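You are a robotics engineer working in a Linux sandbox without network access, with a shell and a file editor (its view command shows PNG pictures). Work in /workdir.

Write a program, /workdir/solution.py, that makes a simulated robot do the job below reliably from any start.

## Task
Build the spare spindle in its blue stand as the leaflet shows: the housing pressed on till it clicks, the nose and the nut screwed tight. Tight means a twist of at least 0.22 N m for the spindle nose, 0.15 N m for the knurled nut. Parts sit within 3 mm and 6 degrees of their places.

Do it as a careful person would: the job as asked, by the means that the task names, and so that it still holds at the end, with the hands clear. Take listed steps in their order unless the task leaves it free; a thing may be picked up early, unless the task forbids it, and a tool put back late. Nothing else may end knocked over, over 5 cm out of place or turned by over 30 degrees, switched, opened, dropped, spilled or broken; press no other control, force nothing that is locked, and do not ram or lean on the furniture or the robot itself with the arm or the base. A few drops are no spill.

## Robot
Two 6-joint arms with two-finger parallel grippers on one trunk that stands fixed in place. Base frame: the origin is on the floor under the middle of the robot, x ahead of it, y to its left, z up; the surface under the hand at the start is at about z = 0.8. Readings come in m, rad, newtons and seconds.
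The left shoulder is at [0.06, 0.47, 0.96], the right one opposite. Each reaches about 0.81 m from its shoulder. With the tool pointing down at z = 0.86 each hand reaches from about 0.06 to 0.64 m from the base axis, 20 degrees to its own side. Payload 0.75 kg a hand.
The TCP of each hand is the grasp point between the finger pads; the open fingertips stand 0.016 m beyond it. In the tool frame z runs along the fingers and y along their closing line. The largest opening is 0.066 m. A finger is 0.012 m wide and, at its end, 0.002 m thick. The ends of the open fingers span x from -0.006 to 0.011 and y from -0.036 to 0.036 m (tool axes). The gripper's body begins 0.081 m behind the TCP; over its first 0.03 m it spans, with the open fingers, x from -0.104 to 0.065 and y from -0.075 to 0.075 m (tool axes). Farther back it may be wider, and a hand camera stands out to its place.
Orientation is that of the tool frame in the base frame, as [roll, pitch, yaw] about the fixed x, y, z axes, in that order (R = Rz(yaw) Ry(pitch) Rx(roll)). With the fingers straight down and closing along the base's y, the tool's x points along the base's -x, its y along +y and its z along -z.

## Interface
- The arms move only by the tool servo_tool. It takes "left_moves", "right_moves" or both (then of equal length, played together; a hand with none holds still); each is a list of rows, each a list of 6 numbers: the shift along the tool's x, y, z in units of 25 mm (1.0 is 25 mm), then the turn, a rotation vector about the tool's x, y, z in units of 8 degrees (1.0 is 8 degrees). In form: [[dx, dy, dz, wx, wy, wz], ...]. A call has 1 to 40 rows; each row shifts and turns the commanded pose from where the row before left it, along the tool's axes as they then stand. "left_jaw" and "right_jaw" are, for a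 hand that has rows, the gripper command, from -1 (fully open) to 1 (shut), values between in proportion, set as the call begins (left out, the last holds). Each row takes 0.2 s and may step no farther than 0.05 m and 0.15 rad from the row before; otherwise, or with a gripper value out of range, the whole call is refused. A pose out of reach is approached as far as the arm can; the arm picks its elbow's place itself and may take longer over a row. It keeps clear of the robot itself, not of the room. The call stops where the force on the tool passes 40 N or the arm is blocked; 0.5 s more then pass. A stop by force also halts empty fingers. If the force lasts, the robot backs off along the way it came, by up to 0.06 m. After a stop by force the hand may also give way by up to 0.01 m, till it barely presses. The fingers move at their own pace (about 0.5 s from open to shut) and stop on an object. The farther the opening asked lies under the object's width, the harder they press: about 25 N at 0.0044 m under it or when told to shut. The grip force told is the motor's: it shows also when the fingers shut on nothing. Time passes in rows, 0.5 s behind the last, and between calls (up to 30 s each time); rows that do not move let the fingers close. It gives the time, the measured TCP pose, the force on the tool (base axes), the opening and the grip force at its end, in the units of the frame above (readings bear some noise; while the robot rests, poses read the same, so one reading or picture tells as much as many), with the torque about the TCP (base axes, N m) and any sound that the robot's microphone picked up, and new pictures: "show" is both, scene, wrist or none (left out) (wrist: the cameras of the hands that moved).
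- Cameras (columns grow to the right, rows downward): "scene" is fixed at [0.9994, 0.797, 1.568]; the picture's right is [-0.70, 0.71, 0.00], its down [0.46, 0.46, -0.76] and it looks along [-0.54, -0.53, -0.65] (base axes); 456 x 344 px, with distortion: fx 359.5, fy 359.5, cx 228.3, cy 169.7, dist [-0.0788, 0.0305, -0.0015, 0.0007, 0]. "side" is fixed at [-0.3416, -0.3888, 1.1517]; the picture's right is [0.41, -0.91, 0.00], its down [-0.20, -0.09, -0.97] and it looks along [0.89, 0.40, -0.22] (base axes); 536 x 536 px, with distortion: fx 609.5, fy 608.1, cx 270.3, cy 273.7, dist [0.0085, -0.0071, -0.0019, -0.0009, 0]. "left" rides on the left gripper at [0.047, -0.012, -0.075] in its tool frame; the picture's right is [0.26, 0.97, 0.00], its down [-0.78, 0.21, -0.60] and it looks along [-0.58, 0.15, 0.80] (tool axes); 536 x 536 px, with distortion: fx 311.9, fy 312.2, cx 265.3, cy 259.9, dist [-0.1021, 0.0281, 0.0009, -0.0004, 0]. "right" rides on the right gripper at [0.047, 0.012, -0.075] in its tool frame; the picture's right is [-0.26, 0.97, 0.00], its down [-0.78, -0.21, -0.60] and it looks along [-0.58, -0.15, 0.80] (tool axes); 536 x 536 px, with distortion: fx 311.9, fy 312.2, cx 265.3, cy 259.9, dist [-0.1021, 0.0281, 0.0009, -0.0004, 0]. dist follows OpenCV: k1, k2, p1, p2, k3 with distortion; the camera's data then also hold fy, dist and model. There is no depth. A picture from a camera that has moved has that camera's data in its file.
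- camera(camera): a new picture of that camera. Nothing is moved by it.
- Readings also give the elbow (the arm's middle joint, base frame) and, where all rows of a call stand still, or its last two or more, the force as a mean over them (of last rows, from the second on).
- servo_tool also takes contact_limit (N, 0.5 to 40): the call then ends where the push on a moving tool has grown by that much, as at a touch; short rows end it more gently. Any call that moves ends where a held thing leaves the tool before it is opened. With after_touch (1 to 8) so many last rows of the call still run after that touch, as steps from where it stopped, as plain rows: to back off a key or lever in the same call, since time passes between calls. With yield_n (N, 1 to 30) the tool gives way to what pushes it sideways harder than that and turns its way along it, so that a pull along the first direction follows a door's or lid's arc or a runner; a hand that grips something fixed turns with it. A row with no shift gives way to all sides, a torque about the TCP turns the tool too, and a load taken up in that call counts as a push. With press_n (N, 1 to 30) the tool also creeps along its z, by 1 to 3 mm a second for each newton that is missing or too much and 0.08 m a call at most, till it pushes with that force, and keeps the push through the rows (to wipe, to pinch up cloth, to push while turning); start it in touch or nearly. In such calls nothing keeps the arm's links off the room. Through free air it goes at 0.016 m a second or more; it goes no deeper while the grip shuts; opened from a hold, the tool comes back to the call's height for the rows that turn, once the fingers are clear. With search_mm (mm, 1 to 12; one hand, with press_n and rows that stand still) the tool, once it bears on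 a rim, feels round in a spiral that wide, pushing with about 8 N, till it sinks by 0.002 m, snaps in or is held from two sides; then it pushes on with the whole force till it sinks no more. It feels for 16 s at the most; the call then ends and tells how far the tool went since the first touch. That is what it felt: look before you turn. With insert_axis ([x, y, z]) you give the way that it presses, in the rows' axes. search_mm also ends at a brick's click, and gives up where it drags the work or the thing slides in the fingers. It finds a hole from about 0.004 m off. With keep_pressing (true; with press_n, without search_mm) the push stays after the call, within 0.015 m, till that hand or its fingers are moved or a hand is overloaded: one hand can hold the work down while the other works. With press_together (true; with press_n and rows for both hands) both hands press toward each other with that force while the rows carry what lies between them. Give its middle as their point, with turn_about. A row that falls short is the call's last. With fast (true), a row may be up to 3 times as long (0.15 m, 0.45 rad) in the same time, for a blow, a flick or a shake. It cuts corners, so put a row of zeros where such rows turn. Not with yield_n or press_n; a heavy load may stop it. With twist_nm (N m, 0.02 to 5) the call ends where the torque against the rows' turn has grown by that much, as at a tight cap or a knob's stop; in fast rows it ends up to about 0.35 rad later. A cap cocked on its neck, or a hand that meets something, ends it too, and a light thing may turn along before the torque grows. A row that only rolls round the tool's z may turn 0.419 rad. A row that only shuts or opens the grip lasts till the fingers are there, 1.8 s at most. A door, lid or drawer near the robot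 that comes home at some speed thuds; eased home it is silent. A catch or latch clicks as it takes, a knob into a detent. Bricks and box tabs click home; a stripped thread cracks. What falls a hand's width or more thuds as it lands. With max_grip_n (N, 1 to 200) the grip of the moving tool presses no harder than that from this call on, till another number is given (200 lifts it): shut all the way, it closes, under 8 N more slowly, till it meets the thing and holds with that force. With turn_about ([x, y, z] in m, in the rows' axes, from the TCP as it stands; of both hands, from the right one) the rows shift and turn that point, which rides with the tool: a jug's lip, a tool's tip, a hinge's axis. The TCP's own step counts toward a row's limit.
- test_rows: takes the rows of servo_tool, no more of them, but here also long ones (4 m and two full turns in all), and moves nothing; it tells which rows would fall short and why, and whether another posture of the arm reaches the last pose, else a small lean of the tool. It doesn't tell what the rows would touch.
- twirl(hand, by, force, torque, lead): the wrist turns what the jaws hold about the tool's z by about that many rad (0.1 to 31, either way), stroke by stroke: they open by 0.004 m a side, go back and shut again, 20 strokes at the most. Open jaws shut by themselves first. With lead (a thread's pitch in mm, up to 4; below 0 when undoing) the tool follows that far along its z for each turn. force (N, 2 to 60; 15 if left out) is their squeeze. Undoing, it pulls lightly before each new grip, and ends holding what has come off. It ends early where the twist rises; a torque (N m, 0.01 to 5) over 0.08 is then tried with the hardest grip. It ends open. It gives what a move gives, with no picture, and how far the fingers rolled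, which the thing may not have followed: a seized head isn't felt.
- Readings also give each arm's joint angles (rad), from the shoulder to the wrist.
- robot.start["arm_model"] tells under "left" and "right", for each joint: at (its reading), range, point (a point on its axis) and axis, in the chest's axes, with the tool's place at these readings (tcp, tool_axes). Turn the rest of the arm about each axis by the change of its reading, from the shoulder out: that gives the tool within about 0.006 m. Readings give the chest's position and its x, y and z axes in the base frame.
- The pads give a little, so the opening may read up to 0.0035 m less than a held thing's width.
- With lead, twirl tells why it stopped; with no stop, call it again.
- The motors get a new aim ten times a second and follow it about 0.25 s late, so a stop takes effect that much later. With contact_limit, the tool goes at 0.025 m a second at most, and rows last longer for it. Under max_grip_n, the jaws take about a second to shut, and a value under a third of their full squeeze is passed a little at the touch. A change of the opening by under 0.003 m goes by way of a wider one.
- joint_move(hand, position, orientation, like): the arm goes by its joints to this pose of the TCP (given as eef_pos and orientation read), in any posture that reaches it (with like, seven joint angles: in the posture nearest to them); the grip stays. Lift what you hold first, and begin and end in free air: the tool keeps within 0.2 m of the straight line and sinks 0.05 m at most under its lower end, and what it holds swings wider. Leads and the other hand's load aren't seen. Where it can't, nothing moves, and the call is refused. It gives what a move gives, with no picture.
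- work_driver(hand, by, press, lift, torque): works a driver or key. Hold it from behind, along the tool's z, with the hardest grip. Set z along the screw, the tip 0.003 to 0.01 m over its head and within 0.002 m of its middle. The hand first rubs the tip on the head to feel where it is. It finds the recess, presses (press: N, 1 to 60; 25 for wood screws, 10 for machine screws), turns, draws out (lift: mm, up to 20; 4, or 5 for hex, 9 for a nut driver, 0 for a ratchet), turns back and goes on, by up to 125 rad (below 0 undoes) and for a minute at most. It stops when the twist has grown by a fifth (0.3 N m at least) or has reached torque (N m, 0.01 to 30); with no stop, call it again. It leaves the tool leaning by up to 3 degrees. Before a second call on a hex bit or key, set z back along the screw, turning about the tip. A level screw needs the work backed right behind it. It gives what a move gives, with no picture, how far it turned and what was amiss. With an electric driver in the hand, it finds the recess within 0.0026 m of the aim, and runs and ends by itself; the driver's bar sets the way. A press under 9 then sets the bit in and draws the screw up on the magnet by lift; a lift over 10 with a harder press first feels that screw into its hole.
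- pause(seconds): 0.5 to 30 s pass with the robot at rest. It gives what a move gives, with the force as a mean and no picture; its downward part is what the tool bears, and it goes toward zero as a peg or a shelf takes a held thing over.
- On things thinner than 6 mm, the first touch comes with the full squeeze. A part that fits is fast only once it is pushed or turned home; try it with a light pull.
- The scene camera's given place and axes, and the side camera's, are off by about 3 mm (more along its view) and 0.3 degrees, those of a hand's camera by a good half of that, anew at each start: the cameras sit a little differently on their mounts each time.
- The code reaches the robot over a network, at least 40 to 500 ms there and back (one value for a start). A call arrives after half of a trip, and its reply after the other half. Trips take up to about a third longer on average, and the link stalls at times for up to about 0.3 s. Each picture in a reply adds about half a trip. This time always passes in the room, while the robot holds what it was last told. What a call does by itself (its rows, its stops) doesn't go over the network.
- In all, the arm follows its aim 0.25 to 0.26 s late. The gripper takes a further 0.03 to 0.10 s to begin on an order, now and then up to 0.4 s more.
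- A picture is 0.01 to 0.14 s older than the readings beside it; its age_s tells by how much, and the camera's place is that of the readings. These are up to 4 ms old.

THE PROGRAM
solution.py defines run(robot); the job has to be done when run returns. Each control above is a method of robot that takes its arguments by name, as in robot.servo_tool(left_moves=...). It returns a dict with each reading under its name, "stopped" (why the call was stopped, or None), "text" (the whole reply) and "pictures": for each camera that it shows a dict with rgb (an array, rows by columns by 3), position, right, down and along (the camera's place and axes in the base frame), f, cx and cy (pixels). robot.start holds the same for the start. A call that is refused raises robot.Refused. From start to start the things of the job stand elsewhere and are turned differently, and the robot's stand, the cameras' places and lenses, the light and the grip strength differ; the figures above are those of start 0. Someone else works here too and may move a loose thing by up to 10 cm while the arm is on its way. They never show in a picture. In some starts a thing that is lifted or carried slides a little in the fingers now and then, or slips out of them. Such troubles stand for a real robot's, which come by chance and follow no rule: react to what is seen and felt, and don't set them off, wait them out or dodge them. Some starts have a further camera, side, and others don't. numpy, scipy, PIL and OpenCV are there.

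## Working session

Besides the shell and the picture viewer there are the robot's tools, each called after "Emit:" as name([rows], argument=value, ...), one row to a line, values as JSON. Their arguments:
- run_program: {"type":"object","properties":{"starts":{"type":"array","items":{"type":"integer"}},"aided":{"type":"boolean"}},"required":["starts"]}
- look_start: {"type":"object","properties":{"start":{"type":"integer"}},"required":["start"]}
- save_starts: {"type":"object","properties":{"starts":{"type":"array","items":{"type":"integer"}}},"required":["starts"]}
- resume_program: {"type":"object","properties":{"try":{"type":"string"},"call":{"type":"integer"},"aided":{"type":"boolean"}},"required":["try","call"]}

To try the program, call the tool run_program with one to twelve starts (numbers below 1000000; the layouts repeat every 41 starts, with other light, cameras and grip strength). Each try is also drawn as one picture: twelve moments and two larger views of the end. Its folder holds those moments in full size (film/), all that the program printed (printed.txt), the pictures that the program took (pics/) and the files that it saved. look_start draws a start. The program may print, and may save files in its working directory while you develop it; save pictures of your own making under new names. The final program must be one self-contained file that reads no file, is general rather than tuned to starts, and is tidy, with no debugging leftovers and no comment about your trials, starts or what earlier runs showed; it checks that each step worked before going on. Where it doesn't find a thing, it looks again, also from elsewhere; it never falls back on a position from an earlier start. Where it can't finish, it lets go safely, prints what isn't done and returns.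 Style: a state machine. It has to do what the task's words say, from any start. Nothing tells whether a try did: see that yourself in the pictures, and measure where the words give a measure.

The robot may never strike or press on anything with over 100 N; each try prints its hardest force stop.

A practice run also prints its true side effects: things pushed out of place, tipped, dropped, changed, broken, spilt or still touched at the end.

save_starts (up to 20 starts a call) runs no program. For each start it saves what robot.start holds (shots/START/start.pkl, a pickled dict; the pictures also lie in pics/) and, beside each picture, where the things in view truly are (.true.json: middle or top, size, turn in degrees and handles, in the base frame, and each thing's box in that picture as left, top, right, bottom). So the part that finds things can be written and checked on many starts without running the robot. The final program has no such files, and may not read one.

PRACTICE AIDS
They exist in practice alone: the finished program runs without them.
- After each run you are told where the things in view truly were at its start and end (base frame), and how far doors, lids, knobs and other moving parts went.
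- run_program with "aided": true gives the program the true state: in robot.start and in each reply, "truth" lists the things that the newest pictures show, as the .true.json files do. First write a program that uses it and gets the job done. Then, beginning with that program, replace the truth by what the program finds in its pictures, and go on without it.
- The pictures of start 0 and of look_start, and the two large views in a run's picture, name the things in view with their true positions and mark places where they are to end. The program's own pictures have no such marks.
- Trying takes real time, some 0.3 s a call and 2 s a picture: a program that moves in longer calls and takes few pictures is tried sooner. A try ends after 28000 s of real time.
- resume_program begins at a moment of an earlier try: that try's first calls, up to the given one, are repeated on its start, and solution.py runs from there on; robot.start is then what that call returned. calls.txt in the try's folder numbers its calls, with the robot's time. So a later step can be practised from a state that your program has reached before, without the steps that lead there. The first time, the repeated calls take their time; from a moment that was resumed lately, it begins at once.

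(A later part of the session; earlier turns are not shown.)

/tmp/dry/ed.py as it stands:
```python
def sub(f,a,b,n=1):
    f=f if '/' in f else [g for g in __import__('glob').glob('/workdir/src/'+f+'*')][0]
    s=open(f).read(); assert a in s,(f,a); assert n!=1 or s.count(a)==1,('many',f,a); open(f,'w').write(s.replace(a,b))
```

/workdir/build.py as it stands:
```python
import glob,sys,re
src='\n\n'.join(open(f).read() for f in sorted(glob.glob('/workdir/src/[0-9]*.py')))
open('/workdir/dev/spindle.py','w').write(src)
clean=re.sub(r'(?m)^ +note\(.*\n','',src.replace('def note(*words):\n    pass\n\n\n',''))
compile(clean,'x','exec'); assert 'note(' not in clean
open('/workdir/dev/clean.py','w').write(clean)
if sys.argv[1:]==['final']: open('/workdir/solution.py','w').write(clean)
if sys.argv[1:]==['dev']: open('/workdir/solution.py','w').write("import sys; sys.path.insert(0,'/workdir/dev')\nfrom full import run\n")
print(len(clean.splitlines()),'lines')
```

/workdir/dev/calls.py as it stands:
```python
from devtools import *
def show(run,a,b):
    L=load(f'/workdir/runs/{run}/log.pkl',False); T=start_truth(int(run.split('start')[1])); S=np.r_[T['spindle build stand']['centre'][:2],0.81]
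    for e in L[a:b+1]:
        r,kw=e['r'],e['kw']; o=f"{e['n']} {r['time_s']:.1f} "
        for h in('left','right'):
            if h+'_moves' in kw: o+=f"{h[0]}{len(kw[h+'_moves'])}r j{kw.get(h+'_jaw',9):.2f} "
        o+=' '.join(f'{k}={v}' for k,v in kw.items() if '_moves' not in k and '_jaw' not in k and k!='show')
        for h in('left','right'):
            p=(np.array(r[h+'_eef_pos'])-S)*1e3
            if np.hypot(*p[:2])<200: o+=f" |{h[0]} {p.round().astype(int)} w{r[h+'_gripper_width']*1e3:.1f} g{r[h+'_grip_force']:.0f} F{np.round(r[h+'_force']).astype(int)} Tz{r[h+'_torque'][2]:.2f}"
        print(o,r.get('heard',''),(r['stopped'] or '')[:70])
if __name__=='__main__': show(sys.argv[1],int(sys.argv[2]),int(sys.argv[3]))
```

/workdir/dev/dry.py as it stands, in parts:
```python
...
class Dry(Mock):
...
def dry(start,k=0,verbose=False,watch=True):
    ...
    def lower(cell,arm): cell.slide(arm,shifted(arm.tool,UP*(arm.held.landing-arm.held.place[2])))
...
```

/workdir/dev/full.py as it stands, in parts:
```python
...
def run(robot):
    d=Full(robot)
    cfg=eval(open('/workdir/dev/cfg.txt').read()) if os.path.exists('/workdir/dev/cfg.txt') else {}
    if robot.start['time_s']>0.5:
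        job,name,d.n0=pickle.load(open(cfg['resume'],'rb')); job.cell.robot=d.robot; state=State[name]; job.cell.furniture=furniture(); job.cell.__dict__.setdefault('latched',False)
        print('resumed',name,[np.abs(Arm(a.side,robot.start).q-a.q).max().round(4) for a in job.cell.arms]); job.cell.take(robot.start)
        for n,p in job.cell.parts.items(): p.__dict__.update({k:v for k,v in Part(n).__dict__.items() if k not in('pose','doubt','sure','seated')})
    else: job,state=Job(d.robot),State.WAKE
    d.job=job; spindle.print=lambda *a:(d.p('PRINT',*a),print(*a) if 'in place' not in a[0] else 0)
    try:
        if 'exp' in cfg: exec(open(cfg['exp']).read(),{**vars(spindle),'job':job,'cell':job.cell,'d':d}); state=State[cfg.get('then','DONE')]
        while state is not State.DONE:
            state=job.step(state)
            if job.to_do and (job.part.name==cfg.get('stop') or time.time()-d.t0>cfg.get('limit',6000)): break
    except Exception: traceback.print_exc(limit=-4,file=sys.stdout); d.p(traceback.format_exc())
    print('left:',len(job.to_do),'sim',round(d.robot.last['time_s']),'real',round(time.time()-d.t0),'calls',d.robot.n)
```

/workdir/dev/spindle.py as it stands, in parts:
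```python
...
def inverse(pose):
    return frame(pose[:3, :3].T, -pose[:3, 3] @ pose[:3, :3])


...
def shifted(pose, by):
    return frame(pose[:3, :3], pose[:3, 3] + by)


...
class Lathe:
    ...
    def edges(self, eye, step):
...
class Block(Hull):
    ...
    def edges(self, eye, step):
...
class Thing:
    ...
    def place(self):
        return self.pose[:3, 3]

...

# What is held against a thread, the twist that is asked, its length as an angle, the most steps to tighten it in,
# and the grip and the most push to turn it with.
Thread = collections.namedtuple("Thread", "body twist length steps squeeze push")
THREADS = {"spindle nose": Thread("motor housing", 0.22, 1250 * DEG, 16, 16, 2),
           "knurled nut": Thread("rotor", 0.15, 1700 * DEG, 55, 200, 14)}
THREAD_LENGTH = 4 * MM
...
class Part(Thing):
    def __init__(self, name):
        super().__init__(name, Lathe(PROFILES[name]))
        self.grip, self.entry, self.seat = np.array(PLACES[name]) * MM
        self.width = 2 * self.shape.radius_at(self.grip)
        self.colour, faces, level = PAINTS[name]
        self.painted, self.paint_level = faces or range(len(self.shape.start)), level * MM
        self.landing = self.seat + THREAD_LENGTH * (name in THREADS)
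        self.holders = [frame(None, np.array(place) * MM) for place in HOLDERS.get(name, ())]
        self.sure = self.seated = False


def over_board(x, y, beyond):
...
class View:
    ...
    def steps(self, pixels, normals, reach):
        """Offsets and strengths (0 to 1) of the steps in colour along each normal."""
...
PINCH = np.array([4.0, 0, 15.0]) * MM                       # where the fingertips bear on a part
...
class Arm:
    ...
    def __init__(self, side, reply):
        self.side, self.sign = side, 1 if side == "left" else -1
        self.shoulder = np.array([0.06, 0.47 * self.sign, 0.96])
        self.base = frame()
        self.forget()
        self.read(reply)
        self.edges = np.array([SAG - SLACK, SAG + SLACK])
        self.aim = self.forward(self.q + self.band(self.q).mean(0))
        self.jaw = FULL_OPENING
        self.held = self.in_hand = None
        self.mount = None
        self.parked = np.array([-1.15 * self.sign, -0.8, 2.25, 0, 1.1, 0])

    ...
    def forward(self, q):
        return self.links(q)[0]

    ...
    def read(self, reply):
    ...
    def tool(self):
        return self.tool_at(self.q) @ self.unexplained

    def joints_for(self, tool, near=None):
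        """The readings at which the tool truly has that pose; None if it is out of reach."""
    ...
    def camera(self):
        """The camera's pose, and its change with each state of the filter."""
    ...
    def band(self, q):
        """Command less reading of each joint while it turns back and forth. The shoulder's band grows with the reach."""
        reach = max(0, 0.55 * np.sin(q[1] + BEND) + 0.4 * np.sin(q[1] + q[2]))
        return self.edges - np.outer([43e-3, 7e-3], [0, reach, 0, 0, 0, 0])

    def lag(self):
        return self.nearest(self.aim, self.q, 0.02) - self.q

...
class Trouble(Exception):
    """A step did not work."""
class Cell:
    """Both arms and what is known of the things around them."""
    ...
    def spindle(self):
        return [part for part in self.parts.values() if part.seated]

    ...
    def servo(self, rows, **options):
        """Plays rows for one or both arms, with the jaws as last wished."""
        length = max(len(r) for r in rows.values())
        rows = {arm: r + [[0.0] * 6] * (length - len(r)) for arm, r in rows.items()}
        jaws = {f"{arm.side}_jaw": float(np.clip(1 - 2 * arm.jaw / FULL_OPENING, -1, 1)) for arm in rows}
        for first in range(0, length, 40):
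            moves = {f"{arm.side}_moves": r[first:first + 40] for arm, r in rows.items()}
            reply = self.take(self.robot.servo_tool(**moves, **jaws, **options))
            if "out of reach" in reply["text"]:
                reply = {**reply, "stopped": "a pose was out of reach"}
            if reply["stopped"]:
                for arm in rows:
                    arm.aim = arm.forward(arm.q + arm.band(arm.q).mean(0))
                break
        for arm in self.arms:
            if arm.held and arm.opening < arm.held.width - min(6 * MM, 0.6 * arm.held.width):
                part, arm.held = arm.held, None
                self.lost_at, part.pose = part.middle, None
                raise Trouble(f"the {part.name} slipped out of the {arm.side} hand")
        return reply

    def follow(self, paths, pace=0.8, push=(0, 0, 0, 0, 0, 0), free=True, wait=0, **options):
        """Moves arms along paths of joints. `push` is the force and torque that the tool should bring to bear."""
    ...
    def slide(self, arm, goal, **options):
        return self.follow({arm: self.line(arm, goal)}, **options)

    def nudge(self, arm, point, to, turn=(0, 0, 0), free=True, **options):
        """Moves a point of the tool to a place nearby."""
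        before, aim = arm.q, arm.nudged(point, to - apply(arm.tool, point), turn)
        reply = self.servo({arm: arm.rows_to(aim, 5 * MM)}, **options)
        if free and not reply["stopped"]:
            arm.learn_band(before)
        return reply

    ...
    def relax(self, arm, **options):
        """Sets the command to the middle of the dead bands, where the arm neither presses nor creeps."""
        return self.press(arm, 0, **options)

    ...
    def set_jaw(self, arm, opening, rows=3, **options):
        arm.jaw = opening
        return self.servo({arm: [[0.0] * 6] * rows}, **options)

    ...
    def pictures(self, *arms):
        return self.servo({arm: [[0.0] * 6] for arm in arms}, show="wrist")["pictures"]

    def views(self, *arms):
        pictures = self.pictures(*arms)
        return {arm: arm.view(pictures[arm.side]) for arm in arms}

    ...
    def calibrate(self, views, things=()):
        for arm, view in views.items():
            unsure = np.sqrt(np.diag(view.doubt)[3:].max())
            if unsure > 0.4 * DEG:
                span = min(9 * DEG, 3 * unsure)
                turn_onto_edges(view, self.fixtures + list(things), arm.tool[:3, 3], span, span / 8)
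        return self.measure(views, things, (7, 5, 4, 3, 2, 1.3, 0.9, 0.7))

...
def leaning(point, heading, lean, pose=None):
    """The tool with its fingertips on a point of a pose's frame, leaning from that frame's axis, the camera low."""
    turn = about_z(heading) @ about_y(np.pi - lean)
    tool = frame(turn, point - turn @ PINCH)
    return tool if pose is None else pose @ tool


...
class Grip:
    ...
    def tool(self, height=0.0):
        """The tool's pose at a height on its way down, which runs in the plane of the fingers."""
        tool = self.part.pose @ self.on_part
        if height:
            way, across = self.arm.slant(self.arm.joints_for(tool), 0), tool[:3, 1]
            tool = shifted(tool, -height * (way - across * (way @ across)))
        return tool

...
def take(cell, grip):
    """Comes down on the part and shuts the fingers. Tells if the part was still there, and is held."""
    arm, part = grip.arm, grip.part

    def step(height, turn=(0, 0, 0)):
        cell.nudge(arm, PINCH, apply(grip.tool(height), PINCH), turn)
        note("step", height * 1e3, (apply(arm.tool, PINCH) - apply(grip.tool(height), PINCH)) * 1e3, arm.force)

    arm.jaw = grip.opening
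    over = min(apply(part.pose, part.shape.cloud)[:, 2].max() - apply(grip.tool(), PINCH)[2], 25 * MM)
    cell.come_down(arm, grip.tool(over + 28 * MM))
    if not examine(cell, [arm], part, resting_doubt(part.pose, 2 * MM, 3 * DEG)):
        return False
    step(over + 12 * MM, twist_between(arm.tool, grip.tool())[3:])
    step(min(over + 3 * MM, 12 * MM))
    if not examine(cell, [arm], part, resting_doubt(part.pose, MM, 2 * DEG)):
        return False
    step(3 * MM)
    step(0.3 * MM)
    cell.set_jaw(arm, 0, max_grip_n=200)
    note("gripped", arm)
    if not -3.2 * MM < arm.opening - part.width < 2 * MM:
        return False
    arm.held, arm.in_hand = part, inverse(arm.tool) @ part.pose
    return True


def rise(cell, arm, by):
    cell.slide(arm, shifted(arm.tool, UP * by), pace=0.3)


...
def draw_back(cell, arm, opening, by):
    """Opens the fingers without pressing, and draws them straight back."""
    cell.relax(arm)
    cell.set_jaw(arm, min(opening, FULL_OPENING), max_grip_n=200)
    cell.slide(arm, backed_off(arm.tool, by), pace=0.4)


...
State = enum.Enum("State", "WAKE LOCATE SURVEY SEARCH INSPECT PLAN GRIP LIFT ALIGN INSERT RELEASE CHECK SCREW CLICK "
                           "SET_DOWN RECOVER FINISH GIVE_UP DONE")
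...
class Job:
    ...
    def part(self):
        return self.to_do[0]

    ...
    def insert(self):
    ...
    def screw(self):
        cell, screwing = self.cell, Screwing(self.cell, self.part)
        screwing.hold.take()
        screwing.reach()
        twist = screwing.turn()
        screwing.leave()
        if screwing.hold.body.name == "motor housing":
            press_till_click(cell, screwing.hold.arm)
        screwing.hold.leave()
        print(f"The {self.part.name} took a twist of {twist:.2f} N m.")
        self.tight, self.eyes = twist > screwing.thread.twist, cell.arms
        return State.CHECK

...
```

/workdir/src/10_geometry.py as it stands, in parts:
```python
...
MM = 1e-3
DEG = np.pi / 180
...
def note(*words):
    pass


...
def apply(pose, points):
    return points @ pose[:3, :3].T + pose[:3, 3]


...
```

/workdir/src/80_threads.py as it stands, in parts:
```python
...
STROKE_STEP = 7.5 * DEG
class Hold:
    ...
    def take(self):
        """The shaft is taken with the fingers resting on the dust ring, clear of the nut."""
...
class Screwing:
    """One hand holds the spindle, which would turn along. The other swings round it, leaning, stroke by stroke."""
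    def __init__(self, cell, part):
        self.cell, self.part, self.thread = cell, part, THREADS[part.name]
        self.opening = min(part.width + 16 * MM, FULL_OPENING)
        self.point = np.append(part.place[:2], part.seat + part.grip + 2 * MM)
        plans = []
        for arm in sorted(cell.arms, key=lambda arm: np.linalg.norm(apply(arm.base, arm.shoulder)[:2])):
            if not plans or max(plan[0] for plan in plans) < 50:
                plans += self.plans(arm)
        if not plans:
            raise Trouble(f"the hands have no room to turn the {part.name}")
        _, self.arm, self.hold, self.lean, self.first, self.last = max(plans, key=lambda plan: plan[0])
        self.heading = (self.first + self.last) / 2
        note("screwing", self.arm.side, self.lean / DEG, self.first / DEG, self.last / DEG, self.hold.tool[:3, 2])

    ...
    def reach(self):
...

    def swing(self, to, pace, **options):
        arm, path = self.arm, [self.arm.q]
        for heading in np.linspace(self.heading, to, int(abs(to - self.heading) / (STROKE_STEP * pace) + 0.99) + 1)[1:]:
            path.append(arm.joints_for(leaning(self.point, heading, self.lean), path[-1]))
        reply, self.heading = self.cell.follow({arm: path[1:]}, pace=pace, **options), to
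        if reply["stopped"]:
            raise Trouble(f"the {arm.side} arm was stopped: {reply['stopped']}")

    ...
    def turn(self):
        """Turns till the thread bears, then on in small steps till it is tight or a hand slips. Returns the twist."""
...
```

```bash
cd /workdir; cat dev/ed.py; python - <<'E'
import sys; sys.path.insert(0,'dev')
from ed import sub
s=open('src/80_threads.py').read()
i=s.index("    def swing(self")
s=s[:i]+'''    def swing(self, to, rows, **options):
        arm, path = self.arm, [self.arm.q]
        for heading in np.linspace(self.heading, to, rows + 1)[1:]:
            path.append(arm.joints_for(leaning(self.point, heading, self.lean), path[-1]))
        stopped = self.cell.follow({arm: path[1:]}, **options)["stopped"]
        self.heading, self.bore = to + wrapped(np.arctan2(arm.tool[1, 2], arm.tool[0, 2]) - to), bool(stopped)
        if stopped and "torque" not in stopped:
            raise Trouble(f"the {arm.side} arm was stopped: {stopped}")

    def regrip(self):
        cell, arm = self.cell, self.arm
        arm.jaw = self.opening
        cell.relax(arm)
        if self.bore:
            rise(cell, arm, 15 * MM)
        self.swing(self.first, 1 + int(abs(self.first - self.heading) / (2.5 * STROKE_STEP)), pace=2.5)
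        for _ in range(2):
            if np.linalg.norm(apply(arm.tool, PINCH) - self.point) > 2.5 * MM:
                note("off", arm)
                cell.nudge(arm, PINCH, self.point)
        cell.set_jaw(arm, 0, 2, max_grip_n=self.thread.squeeze)
        note("regrip", arm, self.cell.latched)

    def stroke(self, rows, twist, push=2):
        """Takes a new grip and turns through one stroke. Tells if it ended early because the twist was reached."""
        self.regrip()
        self.swing(self.last, rows, pace=1, free=False, push=(0, 0, -push, 0, 0, 0), twist_nm=twist)
        note("turn", self.arm, round(self.heading / DEG), round(twist, 3), self.bore, self.hold.arm.opening, (apply(self.hold.arm.tool, PINCH) * 1e3).round(1), self.cell.latched)
        if abs(self.arm.opening - self.part.width) > 4 * MM or abs(self.hold.arm.opening - self.hold.width) > 3.5 * MM:
            raise Trouble(f"a hand lost its grip while the {self.part.name} was turned")
        return self.bore

    def run_down(self):
        """Turns till the thread bears. Tells if it does."""
        span = self.first - self.last
        return any(self.stroke(round(span / STROKE_STEP), 0.08) for _ in range(int(1.4 * self.thread.length / span) + 1))

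    def tighten(self):
        """Turns on slowly, and returns the twist that was reached. Where a hand slips first, less is asked each stroke."""
        return next((twist for twist in self.thread.twist * np.linspace(1.4, 0.6, 7) if self.stroke(36, twist, 0)), 0)

    def leave(self):
        draw_back(self.cell, self.arm, self.opening, 45 * MM)
'''
s=s.replace("        self.heading = (self.first + self.last) / 2\n","        self.heading, self.bore = (self.first + self.last) / 2, False\n")
open('src/80_threads.py','w').write(s)
sub('50','''        self.aim = self.forward(self.q + self.band(self.q).mean(0))
        self.jaw''','''        self.reset_aim()
        self.jaw''')
sub('50','''    def lag(self):''','''    def reset_aim(self):
        """At the start and after a stop the command lies in the middle of the dead bands."""
        self.edges = self.edges - self.edges.mean(0) + SAG
        self.aim = self.forward(self.q + self.band(self.q).mean(0))

    def lag(self):''')
sub('60','''                    arm.aim = arm.forward(arm.q + arm.band(arm.q).mean(0))''','''                    arm.reset_aim()''')
sub('30','''# What is held against a thread, the twist that is asked, its length as an angle, the most steps to tighten it in,
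# and the grip and the most push to turn it with.
Thread = collections.namedtuple("Thread", "body twist length steps squeeze push")
THREADS = {"spindle nose": Thread("motor housing", 0.22, 1250 * DEG, 16, 16, 2),
           "knurled nut": Thread("rotor", 0.15, 1700 * DEG, 55, 200, 14)}''','''# What is held against a thread, the twist that is asked, its length as an angle, and the grip to turn it with.
Thread = collections.namedtuple("Thread", "body twist length squeeze")
THREADS = {"spindle nose": Thread("motor housing", 0.22, 1250 * DEG, 16),
           "knurled nut": Thread("rotor", 0.15, 1480 * DEG, 200)}''')
sub('90','''        twist = screwing.turn()
''','''        twist = screwing.tighten() if screwing.run_down() else 0
''')
sub('90',"twist > screwing.thread.twist, cell.arms","twist > 0, cell.arms")
E
grep -n "^def " src/10_geometry.py
cat > dev/e4.py <<'E'
S=Screwing(cell,job.part); S.hold.take(); S.reach(); cell.robot.camera(camera='scene'); job.S=S
cell.set_jaw(S.hold.arm,0,1,max_grip_n=21)
d.p('rundown',S.run_down()); d.note('state','SCREW')
for push in (0,5,9):
    for nm in (0.12,0.135,0.15,0.17,0.19):
        if not S.stroke(13,nm,push): break
    d.p('RESULT push',push,'slips below',nm)
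for nm in (0.135,0.15,0.17,0.19,0.22):
    S.regrip(); S.swing(S.last,5,pace=2.8,free=False,twist_nm=nm); d.p('fast',nm,S.bore); d.note('turn',S.arm)
    if not S.bore: break
d.p('tighten',S.tighten())
S.leave(); S.hold.leave()
E
sed -i 's/e3.py/e4.py/' dev/cfg.txt
```

```text
def sub(f,a,b,n=1):
    f=f if '/' in f else [g for g in __import__('glob').glob('/workdir/src/'+f+'*')][0]
    s=open(f).read(); assert a in s,(f,a); assert n!=1 or s.count(a)==1,('many',f,a); open(f,'w').write(s.replace(a,b))
25:def note(*words):
31:def unit(v):
35:def cross(a, b):
39:def angle_between(a, b):
43:def about_y(a):
48:def about_z(a):
53:def rotation(vector):
57:def rotation_vector(matrix):
61:def swing(a, b):
69:def frame(turn=None, place=(0, 0, 0)):
77:def inverse(pose):
81:def apply(pose, points):
85:def shifted(pose, by):
89:def backed_off(pose, by):
93:def moved(pose, twist):
98:def twist_between(start, end):
102:def turned_about(pose, point, turn):
106:def circle(count, phase=0.0):
111:def spread(place, turn):
```

```bash
cd /workdir; python - <<'E'
import sys; sys.path.insert(0,'dev')
from ed import sub
sub('10','''def about_y(a):''','''def wrapped(angle):
    return (angle + np.pi) % (2 * np.pi) - np.pi


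def about_y(a):''')
E
sed -i "s/job.cell.__dict__.setdefault('latched',False)/job.cell.__dict__.setdefault('latched',False)/" dev/full.py; python build.py dev
```

```text
2176 lines
```

Emit:
resume_program(try="042_start85", call=586, aided=true)

```text
start 85: the program ran to its end; ended at 1334 s after 32 calls; force stops 0; side effects: sp rotor is still touched; sp burr is still touched; sp ring is still touched; picture: runs/046_start85/film.png
truly, at the start (base frame, m): rear cover middle [0.431, 0.057, 0.823], turned 17.0 degrees; small bearing middle [0.396, -0.098, 0.806], turned -24.0 degrees; rotor middle [0.625, 0.265, 0.89], turned -90.0 degrees; cooling fan middle [0.463, 0.189, 0.815], turned -93.0 degrees; large bearing middle [0.398, 0.127, 0.806], turned 169.0 degrees; dust ring middle [0.476, -0.187, 0.814], turned 135.0 degrees; brass collet middle [0.45, -0.084, 0.819], turned -160.0 degrees; long trimming burr middle [0.635, -0.18, 0.835], turned -90.0 degrees; motor housing middle [0.43, 0.296, 0.847], turned -85.0 degrees; spindle nose middle [0.564, -0.085, 0.828], turned -70.0 degrees; knurled nut middle [0.524, -0.267, 0.811], turned 142.0 degrees; spindle build stand middle [0.545, 0.04, 0.826], turned -90.0 degrees; spindle kit board middle [0.55, 0.04, 0.82], turned -90.0 degrees
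truly, at the end (base frame, m): rear cover middle [0.546, 0.041, 0.848], turned 24.0 degrees; rotor middle [0.546, 0.041, 0.917], turned -153.0 degrees; dust ring middle [0.546, 0.041, 0.96], turned 51.0 degrees; long trimming burr middle [0.546, 0.041, 1.01], turned -109.0 degrees; motor housing middle [0.546, 0.041, 0.892], turned 132.0 degrees; spindle nose middle [0.546, 0.041, 0.937], turned -122.0 degrees; knurled nut middle [0.546, 0.041, 0.999], turned 85.0 degrees; spindle build stand middle [0.545, 0.04, 0.826], turned -90.0 degrees; spindle kit board middle [0.55, 0.04, 0.82], turned -90.0 degrees; toggle clamp lever middle [0.779, -0.047, 0.917], turned to -0.0 degrees (shut 0.0, open 62.0); black router burr middle [0.84, 0.231, 0.85], turned 0.0 degrees; toggle clamp arm middle [0.918, -0.047, 0.916], turned to 0.0 degrees (shut -1.0, open 100.0); collet nut middle [0.84, 0.258, 0.85], turned 0.0 degrees; carbon offcut middle [0.865, -0.229, 0.911], turned -90.0 degrees; carbon helmet shell middle [0.977, -0.039, 0.981], turned -90.0 degrees
truly, parts that move: toggle clamp lever turns from 0 (shut) to 62 (open) degrees: -0 at the start, -0 to -0 on the way, -0 at the end; toggle clamp arm turns from -1 (shut) to 100 (open) degrees: 0 at the start, 0 to 0 on the way, 0 at the end
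resumed SCREW [np.float64(0.0089), np.float64(0.0077)]
Traceback (most recent call last):
  File "<string>", line 3, in <module>
  File "/workdir/dev/spindle.py", line 1938, in run_down
    return any(self.stroke(round(span / STROKE_STEP), 0.08) for _ in range(int(1.4 * self.thread.length / span) + 1))
  File "/workdir/dev/spindle.py", line 1938, in <genexpr>
    return any(self.stroke(round(span / STROKE_STEP), 0.08) for _ in range(int(1.4 * self.thread.length / span) + 1))
               ~~~~~~~~~~~^^^^^^^^^^^^^^^^^^^^^^^^^^^^^^^^^
  File "/workdir/dev/spindle.py", line 1932, in stroke
    raise Trouble(f"a hand lost its grip while the {self.part.name} was turned")
spindle.Trouble: a hand lost its grip while the knurled nut was turned
left: 1 sim 1334 real 184 calls 32
```

```bash
cd /workdir; cut -c1-220 runs/046_start85/notes.txt | sed -n 1,24p; cd dev; python calls.py 046_start85 18 32
```

```text
[586] screwing left 46.0 10.090199464086291 -87.4098005359137 [-0.02  0.98  0.17]
[590] #1 look_at_spindle<take<run<_run_code<_run_module_as_main [ 0.3 -0.  45. ] tilt [0. 0.] guide [  0.6  -0.4 117. ] [0. 0.] housing:23/0.34 r:0.60,1.8mm
[592] #2 look_at_spindle<take<run<_run_code<_run_module_as_main [ 0.3 -0.  45. ] tilt [0. 0.] guide [  0.6  -0.4 117. ] [0. 0.] housing:12/0.51 r:0.62,0.1mm
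[593] hold right open 47.9 pinch [  1.2  -3.  165.3] F [-7.6 -4.9  0.7]
[594] hold right open 47.9 pinch [  0.8   1.6 164.8] F [-8.3 -4.9  1.2]
[596] hold right open 19.2 pinch [  0.4   1.9 163.7] F [2.7 2.1 3.6]
[597] hold right open 19.2 pinch [  0.7   2.2 163.6] F [-8.4 -5.7  4.4]
[599] hold right open 14.0 pinch [  0.8   2.  164.3] F [-3.8 -4.3 -0.7]
[601] #3 look_at_spindle<reach<run<_run_code<_run_module_as_main [ 0.3 -0.  45. ] tilt [0. 0.] guide [  0.6  -0.4 117. ] [0. 0.]  l:0.65,1.6mm
[603] #4 look_at_spindle<reach<run<_run_code<_run_module_as_main [ 0.3 -0.  45. ] tilt [0. 0.] guide [  0.6  -0.4 117. ] [0. 0.]  l:0.63,0.7mm
[604] there left open 41.7 pinch [  1.4  -0.9 186.7] F [-4.2  4.1 -1. ]
[608] off left open 41.7 pinch [ -1.   -5.1 185.5] F [-3.4  5.5 -1.1]
[609] off left open 41.7 pinch [  3.3   1.9 196.2] F [-3.6  4.6 -2.6]
[611] regrip left open 23.5 pinch [ -0.5  -0.7 182.5] F [-2.4  5.1  0.5] True
[612] turn left open 23.4 pinch [  0.5   3.5 182.4] F [-7.4  2.2 -1. ] -87 0.08 False 0.0142 [  0.6   2.5 164.4] True rotor y-153 z29  ring y51 z145 d nut y90 z178
[614] off left open 40.8 pinch [ -0.2  -0.2 196. ] F [-4.3  6.8 -2. ]
[615] off left open 40.8 pinch [  1.8   2.3 180.3] F [ 3.3 -5.5  0.2]
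[617] regrip left open 6.8 pinch [  3.5  -0.7 205.4] F [-4.5  5.6 -0.4] True
[618] turn left open 6.8 pinch [  0.8  -1.1 205.2] F [-4.5  0.7 10.6] -85 0.08 False 0.0142 [  0.8   2.6 164.1] True rotor y-153 z29  ring y51 z145 d nut y85 z178
[618] Traceback (most recent call last):
  File "/workdir/dev/full.py", line 48, in run
    if 'exp' in cfg: exec(open(cfg['exp']).read(),{**vars(spindle),'job':job,'cell':job.cell,'d':d}); state=State[cfg.get('then','DONE')]
                     ~~~~^^^^^^^^^^^^^^^^^^^^^^^^^^^^^^^^^^^^^^^^^^^^^^^^^^^^^^^^^^^^^^^^^^^^^^^^^^^
  File "<string>", line 3, in <module>
18 1310.8 l6r j-0.25  |l [ -6   3 205] w41.7 g0 F[-4  4 -1] Tz0.00 |r [-13   2 149] w14.0 g33 F[-2 -2 -1] Tz0.01  
19 1310.8 camera=scene |l [ -6   3 205] w41.7 g0 F[-4  4 -1] Tz0.00 |r [-13   2 149] w14.0 g33 F[-2 -2 -1] Tz0.01  
20 1312.3 r1r j1.00 max_grip_n=21 |l [ -6   3 205] w41.7 g0 F[-4  4 -1] Tz0.02 |r [-13   2 149] w14.2 g20 F[-2 -1  2] Tz-0.04  
21 1313.1 l1r j-0.25  |l [ -6   3 204] w41.7 g0 F[ 4 -2  1] Tz-0.03 |r [-13   2 149] w14.2 g21 F[ 0 -1  1] Tz-0.01  
22 1314.4 l3r j-0.25 fast=True |l [-11  -8 200] w41.7 g0 F[-3  6 -1] Tz-0.01 |r [-13   2 149] w14.2 g20 F[-1  0  0] Tz-0.02  
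23 1315.8 l4r j-0.25  |l [ -7  -1 211] w41.7 g0 F[-4  5 -3] Tz-0.06 |r [-13   2 149] w14.2 g20 F[ 0 -1  0] Tz-0.01  
24 1317.0 l3r j-0.25  |l [-10  -3 197] w41.7 g0 F[ 5 -6  1] Tz0.03 |r [-13   2 149] w14.2 g20 F[-1  0 -1] Tz0.01  
25 1318.6 l2r j1.00 max_grip_n=200 |l [-11  -4 197] w23.5 g33 F[-2  5  0] Tz-0.10 |r [-13   2 149] w14.2 g20 F[ 0  0 -1] Tz0.03  
26 1323.1 l14r j1.00 twist_nm=0.08 |l [  0  11 200] w23.4 g33 F[-7  2 -1] Tz0.12 |r [-14   2 149] w14.2 g20 F[-2 -1  0] Tz-0.01  
27 1323.9 l1r j-0.25  |l [  2  13 200] w40.8 g0 F[ 3 -3  1] Tz0.00 |r [-14   2 149] w14.2 g21 F[-2 -2 -1] Tz0.03  
28 1325.8 l6r j-0.25 fast=True |l [-11  -3 211] w40.8 g0 F[-4  7 -2] Tz-0.05 |r [-14   2 149] w14.2 g20 F[-2  0 -1] Tz0.00  
29 1326.8 l2r j-0.25  |l [ -9  -1 195] w40.8 g0 F[ 3 -6  0] Tz0.06 |r [-14   2 149] w14.2 g20 F[-2 -1 -1] Tz0.00  
30 1328.0 l3r j-0.25  |l [ -8  -3 217] w40.8 g0 F[-5  8 -2] Tz-0.07 |r [-14   2 149] w14.2 g20 F[-2 -1 -1] Tz0.02  
31 1329.5 l2r j1.00 max_grip_n=200 |l [ -7  -3 220] w6.8 g33 F[-4  6  0] Tz-0.07 |r [-13   2 149] w14.2 g20 F[-2 -1  0] Tz0.02  
32 1334.3 l14r j1.00 twist_nm=0.08 |l [  0   7 223] w6.8 g33 F[-4  1 11] Tz0.17 |r [-14   2 149] w14.2 g20 F[-1  0 -2] Tz-0.02  
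```

```bash
cd /workdir; python - <<'E'
import sys; sys.path.insert(0,'dev')
from ed import sub
s=open('src/80_threads.py').read()
i=s.index("    def swing(self")
s=s[:i]+'''    def swing(self, to, rows, **options):
        """Swings the hand to a heading. Tells if it ended early, at the twist that was asked."""
        arm, path = self.arm, [self.arm.q]
        for heading in np.linspace(self.heading, to, rows + 1)[1:]:
            path.append(arm.joints_for(leaning(self.point, heading, self.lean), path[-1]))
        stopped = self.cell.follow({arm: path[1:]}, **options)["stopped"]
        self.heading = to + wrapped(np.arctan2(arm.tool[1, 2], arm.tool[0, 2]) - to)
        if stopped and "torque" not in stopped:
            raise Trouble(f"the {arm.side} arm was stopped: {stopped}")
        return bool(stopped)

    def regrip(self):
        cell, arm = self.cell, self.arm
        arm.jaw = self.opening
        cell.relax(arm)
        self.swing(self.first, 1 + int(abs(self.first - self.heading) / (2.5 * STROKE_STEP)), pace=2.5)
        cell.set_jaw(arm, 0, 2, max_grip_n=self.thread.squeeze)
        note("regrip", arm, self.cell.latched)
        if abs(arm.opening - self.part.width) > 4 * MM or abs(self.hold.arm.opening - self.hold.width) > 3.5 * MM:
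            raise Trouble(f"a hand lost its grip while the {self.part.name} was turned")

    def stroke(self, rows, twist, push=2):
        """Takes a new grip and turns through one stroke. Tells if the twist was reached."""
        self.regrip()
        reached = self.swing(self.last, rows, pace=1, free=False, push=(0, 0, -push, 0, 0, 0), twist_nm=twist)
        self.part.turned += self.first - self.heading
        note("turn", self.arm, round(self.heading / DEG), round(twist, 3), reached, self.hold.arm.opening, (apply(self.hold.arm.tool, PINCH) * 1e3).round(1), self.cell.latched)
        return reached

    def turn(self):
        """Runs the thread down and tightens it. Returns the twist that was reached.

        Where the fingers slip before the first twist is reached, slow strokes follow, each of which asks for less.
        """
        twists = self.thread.twist * np.linspace(1.3, 0.6, 8)
        while self.part.turned < self.thread.length:
            if self.stroke(round((self.first - self.last) / STROKE_STEP), twists[0]):
                return twists[0]
        return next((twist for twist in twists if self.stroke(36, twist)), 0)

    def leave(self):
        draw_back(self.cell, self.arm, self.opening, 45 * MM)
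'''
s=s.replace("        self.heading, self.bore = (self.first + self.last) / 2, False\n","        self.heading = (self.first + self.last) / 2\n")
open('src/80_threads.py','w').write(s)
sub('90','''screwing.tighten() if screwing.run_down() else 0''','screwing.turn()')
sub('30',"        self.sure = self.seated = False\n","        self.sure = self.seated = False\n        self.turned = 0\n")
sub('30',"1480 * DEG","1520 * DEG")
sub('70',"    arm.held, arm.in_hand = part, inverse(arm.tool) @ part.pose\n    return True","    arm.held, arm.in_hand, part.turned = part, inverse(arm.tool) @ part.pose, 0\n    return True")
E
cat > dev/e4.py <<'E'
S=Screwing(cell,job.part); S.hold.take(); S.reach(); cell.robot.camera(camera='scene'); job.S=S
cell.set_jaw(S.hold.arm,0,1,max_grip_n=21)
d.p('turn',S.turn()); d.note('state','SCREW')
for push in (5,9):
    for nm in (0.19,0.17,0.15,0.135,0.12):
        if S.stroke(13,nm,push): break
    d.p('RESULT push',push,'holds',nm)
for nm in (0.2,0.17,0.15,0.135):
    S.regrip(); b=S.swing(S.last,5,pace=2.8,free=False,twist_nm=nm); d.p('fast',nm,b); d.note('turn',S.arm)
    if b: break
S.leave(); S.hold.leave()
E
python build.py dev
```

```text
2177 lines
```

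Emit:
resume_program(try="042_start85", call=586, aided=true)

```text
start 85: the program ran to its end; ended at 1553 s after 134 calls; force stops 0; side effects: none; picture: runs/047_start85/film.png
truly, at the start (base frame, m): rear cover middle [0.431, 0.057, 0.823], turned 17.0 degrees; small bearing middle [0.396, -0.098, 0.806], turned -24.0 degrees; rotor middle [0.625, 0.265, 0.89], turned -90.0 degrees; cooling fan middle [0.463, 0.189, 0.815], turned -93.0 degrees; large bearing middle [0.398, 0.127, 0.806], turned 169.0 degrees; dust ring middle [0.476, -0.187, 0.814], turned 135.0 degrees; brass collet middle [0.45, -0.084, 0.819], turned -160.0 degrees; long trimming burr middle [0.635, -0.18, 0.835], turned -90.0 degrees; motor housing middle [0.43, 0.296, 0.847], turned -85.0 degrees; spindle nose middle [0.564, -0.085, 0.828], turned -70.0 degrees; knurled nut middle [0.524, -0.267, 0.811], turned 142.0 degrees; spindle build stand middle [0.545, 0.04, 0.826], turned -90.0 degrees; spindle kit board middle [0.55, 0.04, 0.82], turned -90.0 degrees
truly, at the end (base frame, m): rear cover middle [0.546, 0.041, 0.848], turned 19.0 degrees; rotor middle [0.546, 0.041, 0.917], turned 96.0 degrees; dust ring middle [0.546, 0.041, 0.961], turned 35.0 degrees; long trimming burr middle [0.546, 0.041, 1.01], turned -126.0 degrees; motor housing middle [0.546, 0.041, 0.893], turned 127.0 degrees; spindle nose middle [0.546, 0.041, 0.938], turned -127.0 degrees; knurled nut middle [0.546, 0.041, 0.995], turned 31.0 degrees; spindle build stand middle [0.546, 0.04, 0.826], turned -90.0 degrees; spindle kit board middle [0.551, 0.04, 0.82], turned -90.0 degrees; toggle clamp lever middle [0.779, -0.047, 0.917], turned to -0.0 degrees (shut 0.0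, open 62.0); toggle clamp arm middle [0.918, -0.047, 0.916], turned to 0.0 degrees (shut -1.0, open 100.0); black router burr middle [0.84, 0.231, 0.85], turned 0.0 degrees; collet nut middle [0.84, 0.258, 0.85], turned 0.0 degrees; carbon offcut middle [0.865, -0.229, 0.911], turned -90.0 degrees; carbon helmet shell middle [0.977, -0.039, 0.981], turned -90.0 degrees
truly, parts that move: toggle clamp lever turns from 0 (shut) to 62 (open) degrees: -0 at the start, -0 to -0 on the way, -0 at the end; toggle clamp arm turns from -1 (shut) to 100 (open) degrees: 0 at the start, 0 to 0 on the way, 0 at the end
resumed SCREW [np.float64(0.0089), np.float64(0.0077)]
left: 1 sim 1553 real 944 calls 134
```

```bash
cd /workdir; grep -E "RESULT|fast| turn |==" runs/047_start85/notes.txt | sed -e 's/ F \[[^]]*\]//; s/turn left open//; s/pinch//; s/ring y[^ ]* z[0-9]* d//' | tail -26 | cut -c1-150 | tr -s ' '
```

```text
[646] 23.9 [ 1.7 0.7 187.5] -87 0.195 False 0.0144 [ 1.5 1.3 164.3] True rotor y-153 z29 nut y-75 z176
[650] 23.8 [ 1.4 1.1 187.1] -86 0.195 False 0.0144 [ 1.1 1.6 164.4] True rotor y-153 z29 nut y-172 z175
[654] 23.4 [ 1.8 0.7 188.1] -87 0.195 False 0.0144 [ 1.5 1.3 164.4] True rotor y-153 z29 nut y91 z175
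[658] 23.4 [ 1.6 1.4 188.1] -87 0.195 False 0.0144 [ 1.6 1.2 164.4] True rotor y-154 z29 nut y-11 z175
[662] 24.2 [ 1.8 1.5 187.2] -87 0.195 False 0.0144 [ 1.5 1.4 164.4] True rotor y-154 z29 nut y-110 z175
[666] 23.4 [ 2.4 1. 188.2] -87 0.195 False 0.0144 [ 2. 1. 164.4] True rotor y-154 z29 nut y160 z174
[670] 23.4 [ 1.3 1.1 188.5] -87 0.195 False 0.0145 [ 1.2 1.8 164.6] True rotor y117 z29 nut y61 z174
[674] 24.3 [ 0.8 1.7 188.9] -86 0.195 False 0.0144 [ 0.6 2.2 164.8] True rotor y25 z29 nut y-34 z174
[678] 22.9 [ 1.5 2.4 186.2] -87 0.18 False 0.0144 [ 1.4 1.7 165. ] True rotor y-61 z29 nut y-122 z174
[682] 23.7 [ 1.1 1.4 187.8] -87 0.165 False 0.0145 [ 1. 1.9 165.2] True rotor y-156 z29 nut y140 z174
[686] 23.2 [ 0. 1.3 186.9] -8 0.15 True 0.0143 [ 0.9 2. 165.4] True rotor y-161 z29 nut y136 z174
[686] turn 0.15
[686] == SCREW knurled nut t=1497 real=775 cpu=14
[690] 22.9 [ 1.4 4.5 182. ] -87 0.19 False 0.0145 [ 1.5 1.5 164.9] True rotor y121 z29 nut y57 z174
[694] 23.8 [ -2.5 4.1 187.1] -18 0.17 True 0.0145 [ -2.2 4.7 165.4] False rotor y95 z29 nut y31 z174
[694] RESULT push 5 holds 0.17
[698] 22.9 [ -3.6 4.4 181.9] -5 0.19 True 0.0142 [ -3.4 5.9 165.4] False rotor y98 z29 nut y34 z174
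[698] RESULT push 9 holds 0.19
[702] fast 0.2 False
[702] 23.1 [ 0.3 -1. 184.2] rotor y14 z29 nut y-51 z174
[706] fast 0.17 False
[706] 23.7 [ 1.3 -0.4 187.6] rotor y-85 z29 nut y-150 z174
[710] fast 0.15 False
[710] 23.1 [ 0.8 0.7 188.4] rotor y-165 z29 nut y130 z174
[714] fast 0.135 False
[714] 23.7 [ 1.8 -0.7 188.1] rotor y96 z29 nut y31 z174
```

```bash
cd /workdir; nproc; python - <<'E'
import sys; sys.path.insert(0,'dev')
from ed import sub
sub('30','''# What is held against a thread, the twist that is asked, its length as an angle, and the grip to turn it with.
Thread = collections.namedtuple("Thread", "body twist length squeeze")
THREADS = {"spindle nose": Thread("motor housing", 0.22, 1250 * DEG, 16),
           "knurled nut": Thread("rotor", 0.15, 1520 * DEG, 200)}''','''# What is held against a thread, the twists that are asked and aimed at, its length as an angle, and the grip on it.
Thread = collections.namedtuple("Thread", "body asked aim length squeeze")
THREADS = {"spindle nose": Thread("motor housing", 0.22, 0.29, 1400 * DEG, 16),
           "knurled nut": Thread("rotor", 0.15, 0.24, 1520 * DEG, 200)}''')
sub('30','''# These come to rest on the housing, whose catch lets go under a firm push. They are let go just over their seats.
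LIGHTLY = ("spindle nose", "dust ring")
''','')
sub('80','''        twists = self.thread.twist * np.linspace(1.3, 0.6, 8)
        while self.part.turned < self.thread.length:
            if self.stroke(round((self.first - self.last) / STROKE_STEP), twists[0]):
                return twists[0]
        return next((twist for twist in twists if self.stroke(36, twist)), 0)
''','''        thread = self.thread
        while self.part.turned < thread.length:
            if self.stroke(round((self.first - self.last) / STROKE_STEP), thread.aim):
                return thread.aim
        return next((twist for twist in np.arange(thread.aim, 0.6 * thread.asked, -0.018) if self.stroke(36, twist)), 0)
''')
sub('80','''def stroke(self, rows, twist, push=2):''','def stroke(self, rows, twist):')
sub('80','push=(0, 0, -push, 0, 0, 0), twist_nm=twist)','push=(0, 0, -2, 0, 0, 0), twist_nm=float(twist))')
sub('70','''def lower(cell, arm):
    """Lowers the held part along its line in short steps. Tells if it came to bear on something."""
    part, free_force, stalled = arm.held, arm.force[2], 0
    lightly = part.name in LIGHTLY
''','''def lower(cell, arm, lightly):
    """Lowers the held part along its line in short steps, if lightly only to just over its seat. Tells if it bears."""
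    part, free_force, stalled = arm.held, arm.force[2], 0
''')
sub('90','''        cell, arm, part = self.cell, self.arm, self.part
        for press in (6, 10, 16, None):
            bears = lower(cell, arm)
''','''        """Lowers the part onto its seat. Once the housing is on this is first tried lightly, as a push may free its catch."""
        cell, arm, part = self.cell, self.arm, self.part
        for press in (6, 10, 16, None):
            bears = lower(cell, arm, cell.parts["motor housing"].seated and self.visits[State.INSERT] == 1)
''')
sub('68','''    cell.calibrate(cell.views(arm), cell.spindle()[3:])
''','''    views = cell.views(arm)
    cell.calibrate(views, cell.spindle()[3:])
    if views[arm].agreement < AGREED:
        raise Trouble(f"the {arm.side} camera does not show the spindle where it should be")
''')
sub('60','view.agreement > 0.33','view.agreement > AGREED')
sub('60','''class Trouble(Exception):''','''AGREED = 0.33    # share of the known edges that a picture has to show for its camera's pose to count


class Trouble(Exception):''')
sub('90','''        self.tight &= part.place[2] < part.seat + 2.5 * MM
''','''        if part.name in THREADS and part.turned < 0.75 * THREADS[part.name].length:
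            self.tight &= part.place[2] < part.seat + 2.5 * MM
''')
sub('90','''        print(f"The {self.part.name} took a twist of {twist:.2f} N m.")
''','''        print(f"The {self.part.name} took a twist of {twist:.2f} N m" + " before the fingers slipped" * bool(twist < screwing.thread.asked))
''')
E
python build.py dev; cat dev/dry.py; grep -h -A3 "^\[.*\] turn" runs/042_start85/notes.txt | grep -c " turn " 
```

```text
2
2182 lines
"""the whole job with perfect sight on a kinematic stand-in"""
from mock import *
def true_pose(t,p,S,k=0):
    m=np.array(t['centre'])-S; tl=t['tilt']*DEG
    if t['tilt']<3: return frame(None,m-p.shape.middle)
    if t['tilt']>80: 
        h=(t['yaw']+90)*DEG; out=np.array([0,-1]) if m[1]<-0.28 else np.array([-1,0])
        if p.name!='brass collet' and np.array([np.cos(h),np.sin(h)])@out<0: h+=np.pi
        h+=k*np.pi
    else:
        d=[(abs(m[0]+0.125),np.pi),(abs(m[0]-0.135),0),(abs(m[1]-0.28),np.pi/2),(abs(m[1]+0.28),-np.pi/2)]; h=min(d)[1]
    R=about_z(h)@about_y(tl); return frame(R,m-R@p.shape.middle)
class Dry(Mock):
    def servo_tool(s,show=None,**kw):
        n=max(len(kw.get(h+'_moves',[])) for h in s.arms); c=s.job.cell
        for i in range(n):
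            for h,a in s.arms.items():
                rows=kw.get(h+'_moves',[])
                if not rows: continue
                assert len(rows)<=40; r=rows[i]; k=3 if kw.get('fast') else 1
                assert np.linalg.norm(r[:3])<=2*k and np.linalg.norm(r[3:])*8*DEG<=0.15*k,r
                a.aim=a.aim@frame(rotation(np.array(r[3:])*8*DEG),np.array(r[:3])*0.025); a.cmd=a.nearest(a.aim,getattr(a,'cmd',a.q)); lo,hi=a.band(a.q); a.q=np.clip(a.q,a.cmd-hi,a.cmd-lo)
                if s.watch and s.state.name not in('WAKE','SCREW','INSERT') and np.any(r):
                    arm=c.arms[h=='right']; g=c.clearance(arm,a.q,c.cloud(arm,[s.job.part] if s.state.name in('GRIP','RELEASE') else []),arm.jaw if arm.jaw else None,s.state.name not in('LIFT','ALIGN'))
                    if g<0.0005: s.close[s.state.name,s.job.part.name]=min(s.close.get((s.state.name,s.job.part.name),1e9),round(g*1e3,1))
        for h,a in s.arms.items():
            if h+'_jaw' in kw:
                a.jaw=(1-kw[h+'_jaw'])/2*0.066; arm=c.arms[h=='right']
                if a.jaw==0: a.jaw=s.job.part.width if s.state.name!='SCREW' or arm is s.screwing.turner else 0.052 if 'nose' in s.job.part.name else 0.0144
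        dt=0.7+0.2*n; s.t+=dt; s.gripping+=dt*any(a.jaw==0 for a in c.arms); s.calls+=1
        return s.reply([h for h in s.arms if h+'_moves' in kw] if show else ())
def dry(start,k=0,verbose=False,watch=True):
    r=Dry(start); r.close={}; r.gripping=0; r.calls=0; r.watch=watch; T=start_truth(start); S=np.r_[T['spindle build stand']['centre'][:2],0.81]; out=[]
    spindle.find_board=lambda v:S
    def sight(cell,arm): cell.pictures(arm); arm.calibrated=True; return 1
    def spot(cell,views,parts,least=0):
        for p in parts: p.pose=true_pose(T[p.name],p,S,k); p.sure=p.axis[2]>0.995
        if len(views)<(2 if len(parts)==1 else 12): out.append(f'views:{len(views)}')
    def examine(cell,arms,part,doubt,guide=None):
        cell.pictures(*arms)
        if guide and len(arms)<2: out.append('oneeye:'+part.name)
        return True
    def lower(cell,arm): cell.slide(arm,shifted(arm.tool,UP*(arm.held.landing-arm.held.place[2])))
    def turn(self): self.stroke(self.first,self.last,1.5); self.stroke(self.last,self.first,2.5); return 1
    def note(what,*a):
        if verbose: print(what,*a)
        if what=='plan' and (a[1]>4 or not 15<a[3]<60): out.append(a[0].split()[-1]+':'+','.join(map(str,a[1:])))
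        if what=='screwing': r.screwing=sys._getframe(1).f_locals['self']; out.append(f'{a[0][0]}{a[1]:.0f}/{a[2]-a[3]:.0f}/{np.degrees(np.arccos(-a[4][2])):.0f}')
    spindle.sight,spindle.spot,spindle.examine,spindle.lower,spindle.note=sight,spot,examine,lower,note; spindle.press_till_click=lambda *a:True
    Screwing.turn=turn; Screwing.look=lambda *a:None; spindle.print=lambda t:out.append(r.job.part.name+' '+t) if ':' in t else 0
    job=r.job=Job(r); r.state=State.WAKE; t=time.process_time(); cpu={}
    try:
        while r.state is not State.DONE:
            t1=time.process_time(); n=r.state.name; r.state=job.step(r.state); cpu[n]=cpu.get(n,0)+time.process_time()-t1
    except Exception:
        import traceback; out.append(traceback.format_exc(limit=-3))
    if verbose: print({k:round(v) for k,v in cpu.items()})
    return f'{start}: left {len(job.to_do)} sim {r.t:.0f} grip {r.gripping:.0f} cpu {time.process_time()-t:.0f} '+' '.join(dict.fromkeys(out))+' '+str(r.close)
if __name__=='__main__':
    from multiprocessing import Pool
    if len(sys.argv)==2: print(dry(int(sys.argv[1]),0,True,False))
    else:
        for l in Pool(2).imap(dry,[int(a) for a in sys.argv[1:]] or range(41)): print(l,flush=True)
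137
```

```bash
cd /workdir; python - <<'E'
import sys; sys.path.insert(0,'dev')
from ed import sub
f='/workdir/dev/dry.py'
sub(f,"a.jaw=s.job.part.width if s.state.name!='SCREW' or arm is s.screwing.turner else","a.jaw=s.job.part.width if s.state.name!='SCREW' or arm is s.screwing.arm else")
sub(f,"def lower(cell,arm): cell.slide(arm,shifted(arm.tool,UP*(arm.held.landing-arm.held.place[2])))","def lower(cell,arm,l): cell.slide(arm,shifted(arm.tool,UP*(arm.held.landing+0.002*l-arm.held.place[2])))")
sub(f,"def turn(self): self.stroke(self.first,self.last,1.5); self.stroke(self.last,self.first,2.5); return 1","def turn(self): self.stroke(12,1); self.part.turned=99; return 1")
sub(f,"Screwing.look=lambda *a:None;","spindle.look_at_spindle=lambda c,a:c.pictures(a); spindle.Cell.latched=property(lambda s:True,lambda s,v:None);")
E
cd dev; time python dry.py 22 13 2 4
```

```text
22: left 4 sim 566 grip 225 cpu 129 r17/112/90 ring:inf dust ring PLAN: there is no way to grip the dust ring {('RELEASE', 'small bearing'): np.float64(0.5), ('RELEASE', 'rotor'): np.float64(-1.9), ('RELEASE', 'motor housing'): np.float64(-13.4), ('LIFT', 'cooling fan'): np.float64(0.2), ('RELEASE', 'cooling fan'): np.float64(-2.7), ('RELEASE', 'large bearing'): np.float64(-5.7), ('RELEASE', 'spindle nose'): np.float64(-15.6)}
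13: left 0 sim 924 grip 397 cpu 98 r17/105/90 nut:5.25,right,-72,39 nut:5.49,right,-65,39 r17/180/100 {('RELEASE', 'rotor'): np.float64(-2.6), ('RELEASE', 'motor housing'): np.float64(-14.3), ('RELEASE', 'cooling fan'): np.float64(-8.1), ('RELEASE', 'large bearing'): np.float64(-5.6), ('RELEASE', 'spindle nose'): np.float64(-15.6), ('RELEASE', 'dust ring'): np.float64(-2.9), ('GRIP', 'brass collet'): np.float64(0.3), ('RELEASE', 'brass collet'): np.float64(-0.7), ('RELEASE', 'long trimming burr'): np.float64(0.3), ('SET_DOWN', 'knurled nut'): np.float64(-0.8), ('LIFT', 'knurled nut'): np.float64(-6.7), ('ALIGN', 'knurled nut'): np.float64(-5.7), ('RELEASE', 'knurled nut'): np.float64(-9.3)}
2: left 0 sim 829 grip 369 cpu 84 r17/112/90 nut:5.54,right,-65,39 r17/105/90 {('RELEASE', 'rotor'): np.float64(-2.0), ('RELEASE', 'motor housing'): np.float64(-13.4), ('RELEASE', 'cooling fan'): np.float64(-2.8), ('RELEASE', 'large bearing'): np.float64(-5.6), ('RELEASE', 'spindle nose'): np.float64(-15.7), ('RELEASE', 'dust ring'): np.float64(-2.9), ('RELEASE', 'brass collet'): np.float64(-0.7), ('RELEASE', 'long trimming burr'): np.float64(0.4), ('RELEASE', 'knurled nut'): np.float64(-9.4)}
4: left 0 sim 857 grip 361 cpu 78 bearing:4.73,right,-58,39 oneeye:small bearing r17/120/90 r17/135/90 {('RELEASE', 'small bearing'): np.float64(-0.8), ('RELEASE', 'rotor'): np.float64(-2.1), ('RELEASE', 'motor housing'): np.float64(-14.3), ('RELEASE', 'cooling fan'): np.float64(-2.8), ('RELEASE', 'large bearing'): np.float64(-5.6), ('RELEASE', 'spindle nose'): np.float64(-15.6), ('RELEASE', 'dust ring'): np.float64(-3.0), ('RELEASE', 'brass collet'): np.float64(-0.7), ('RELEASE', 'long trimming burr'): np.float64(0.4), ('RELEASE', 'knurled nut'): np.float64(-9.4)}
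real	3m31.321s
user	6m31.046s
sys	0m0.450s
```

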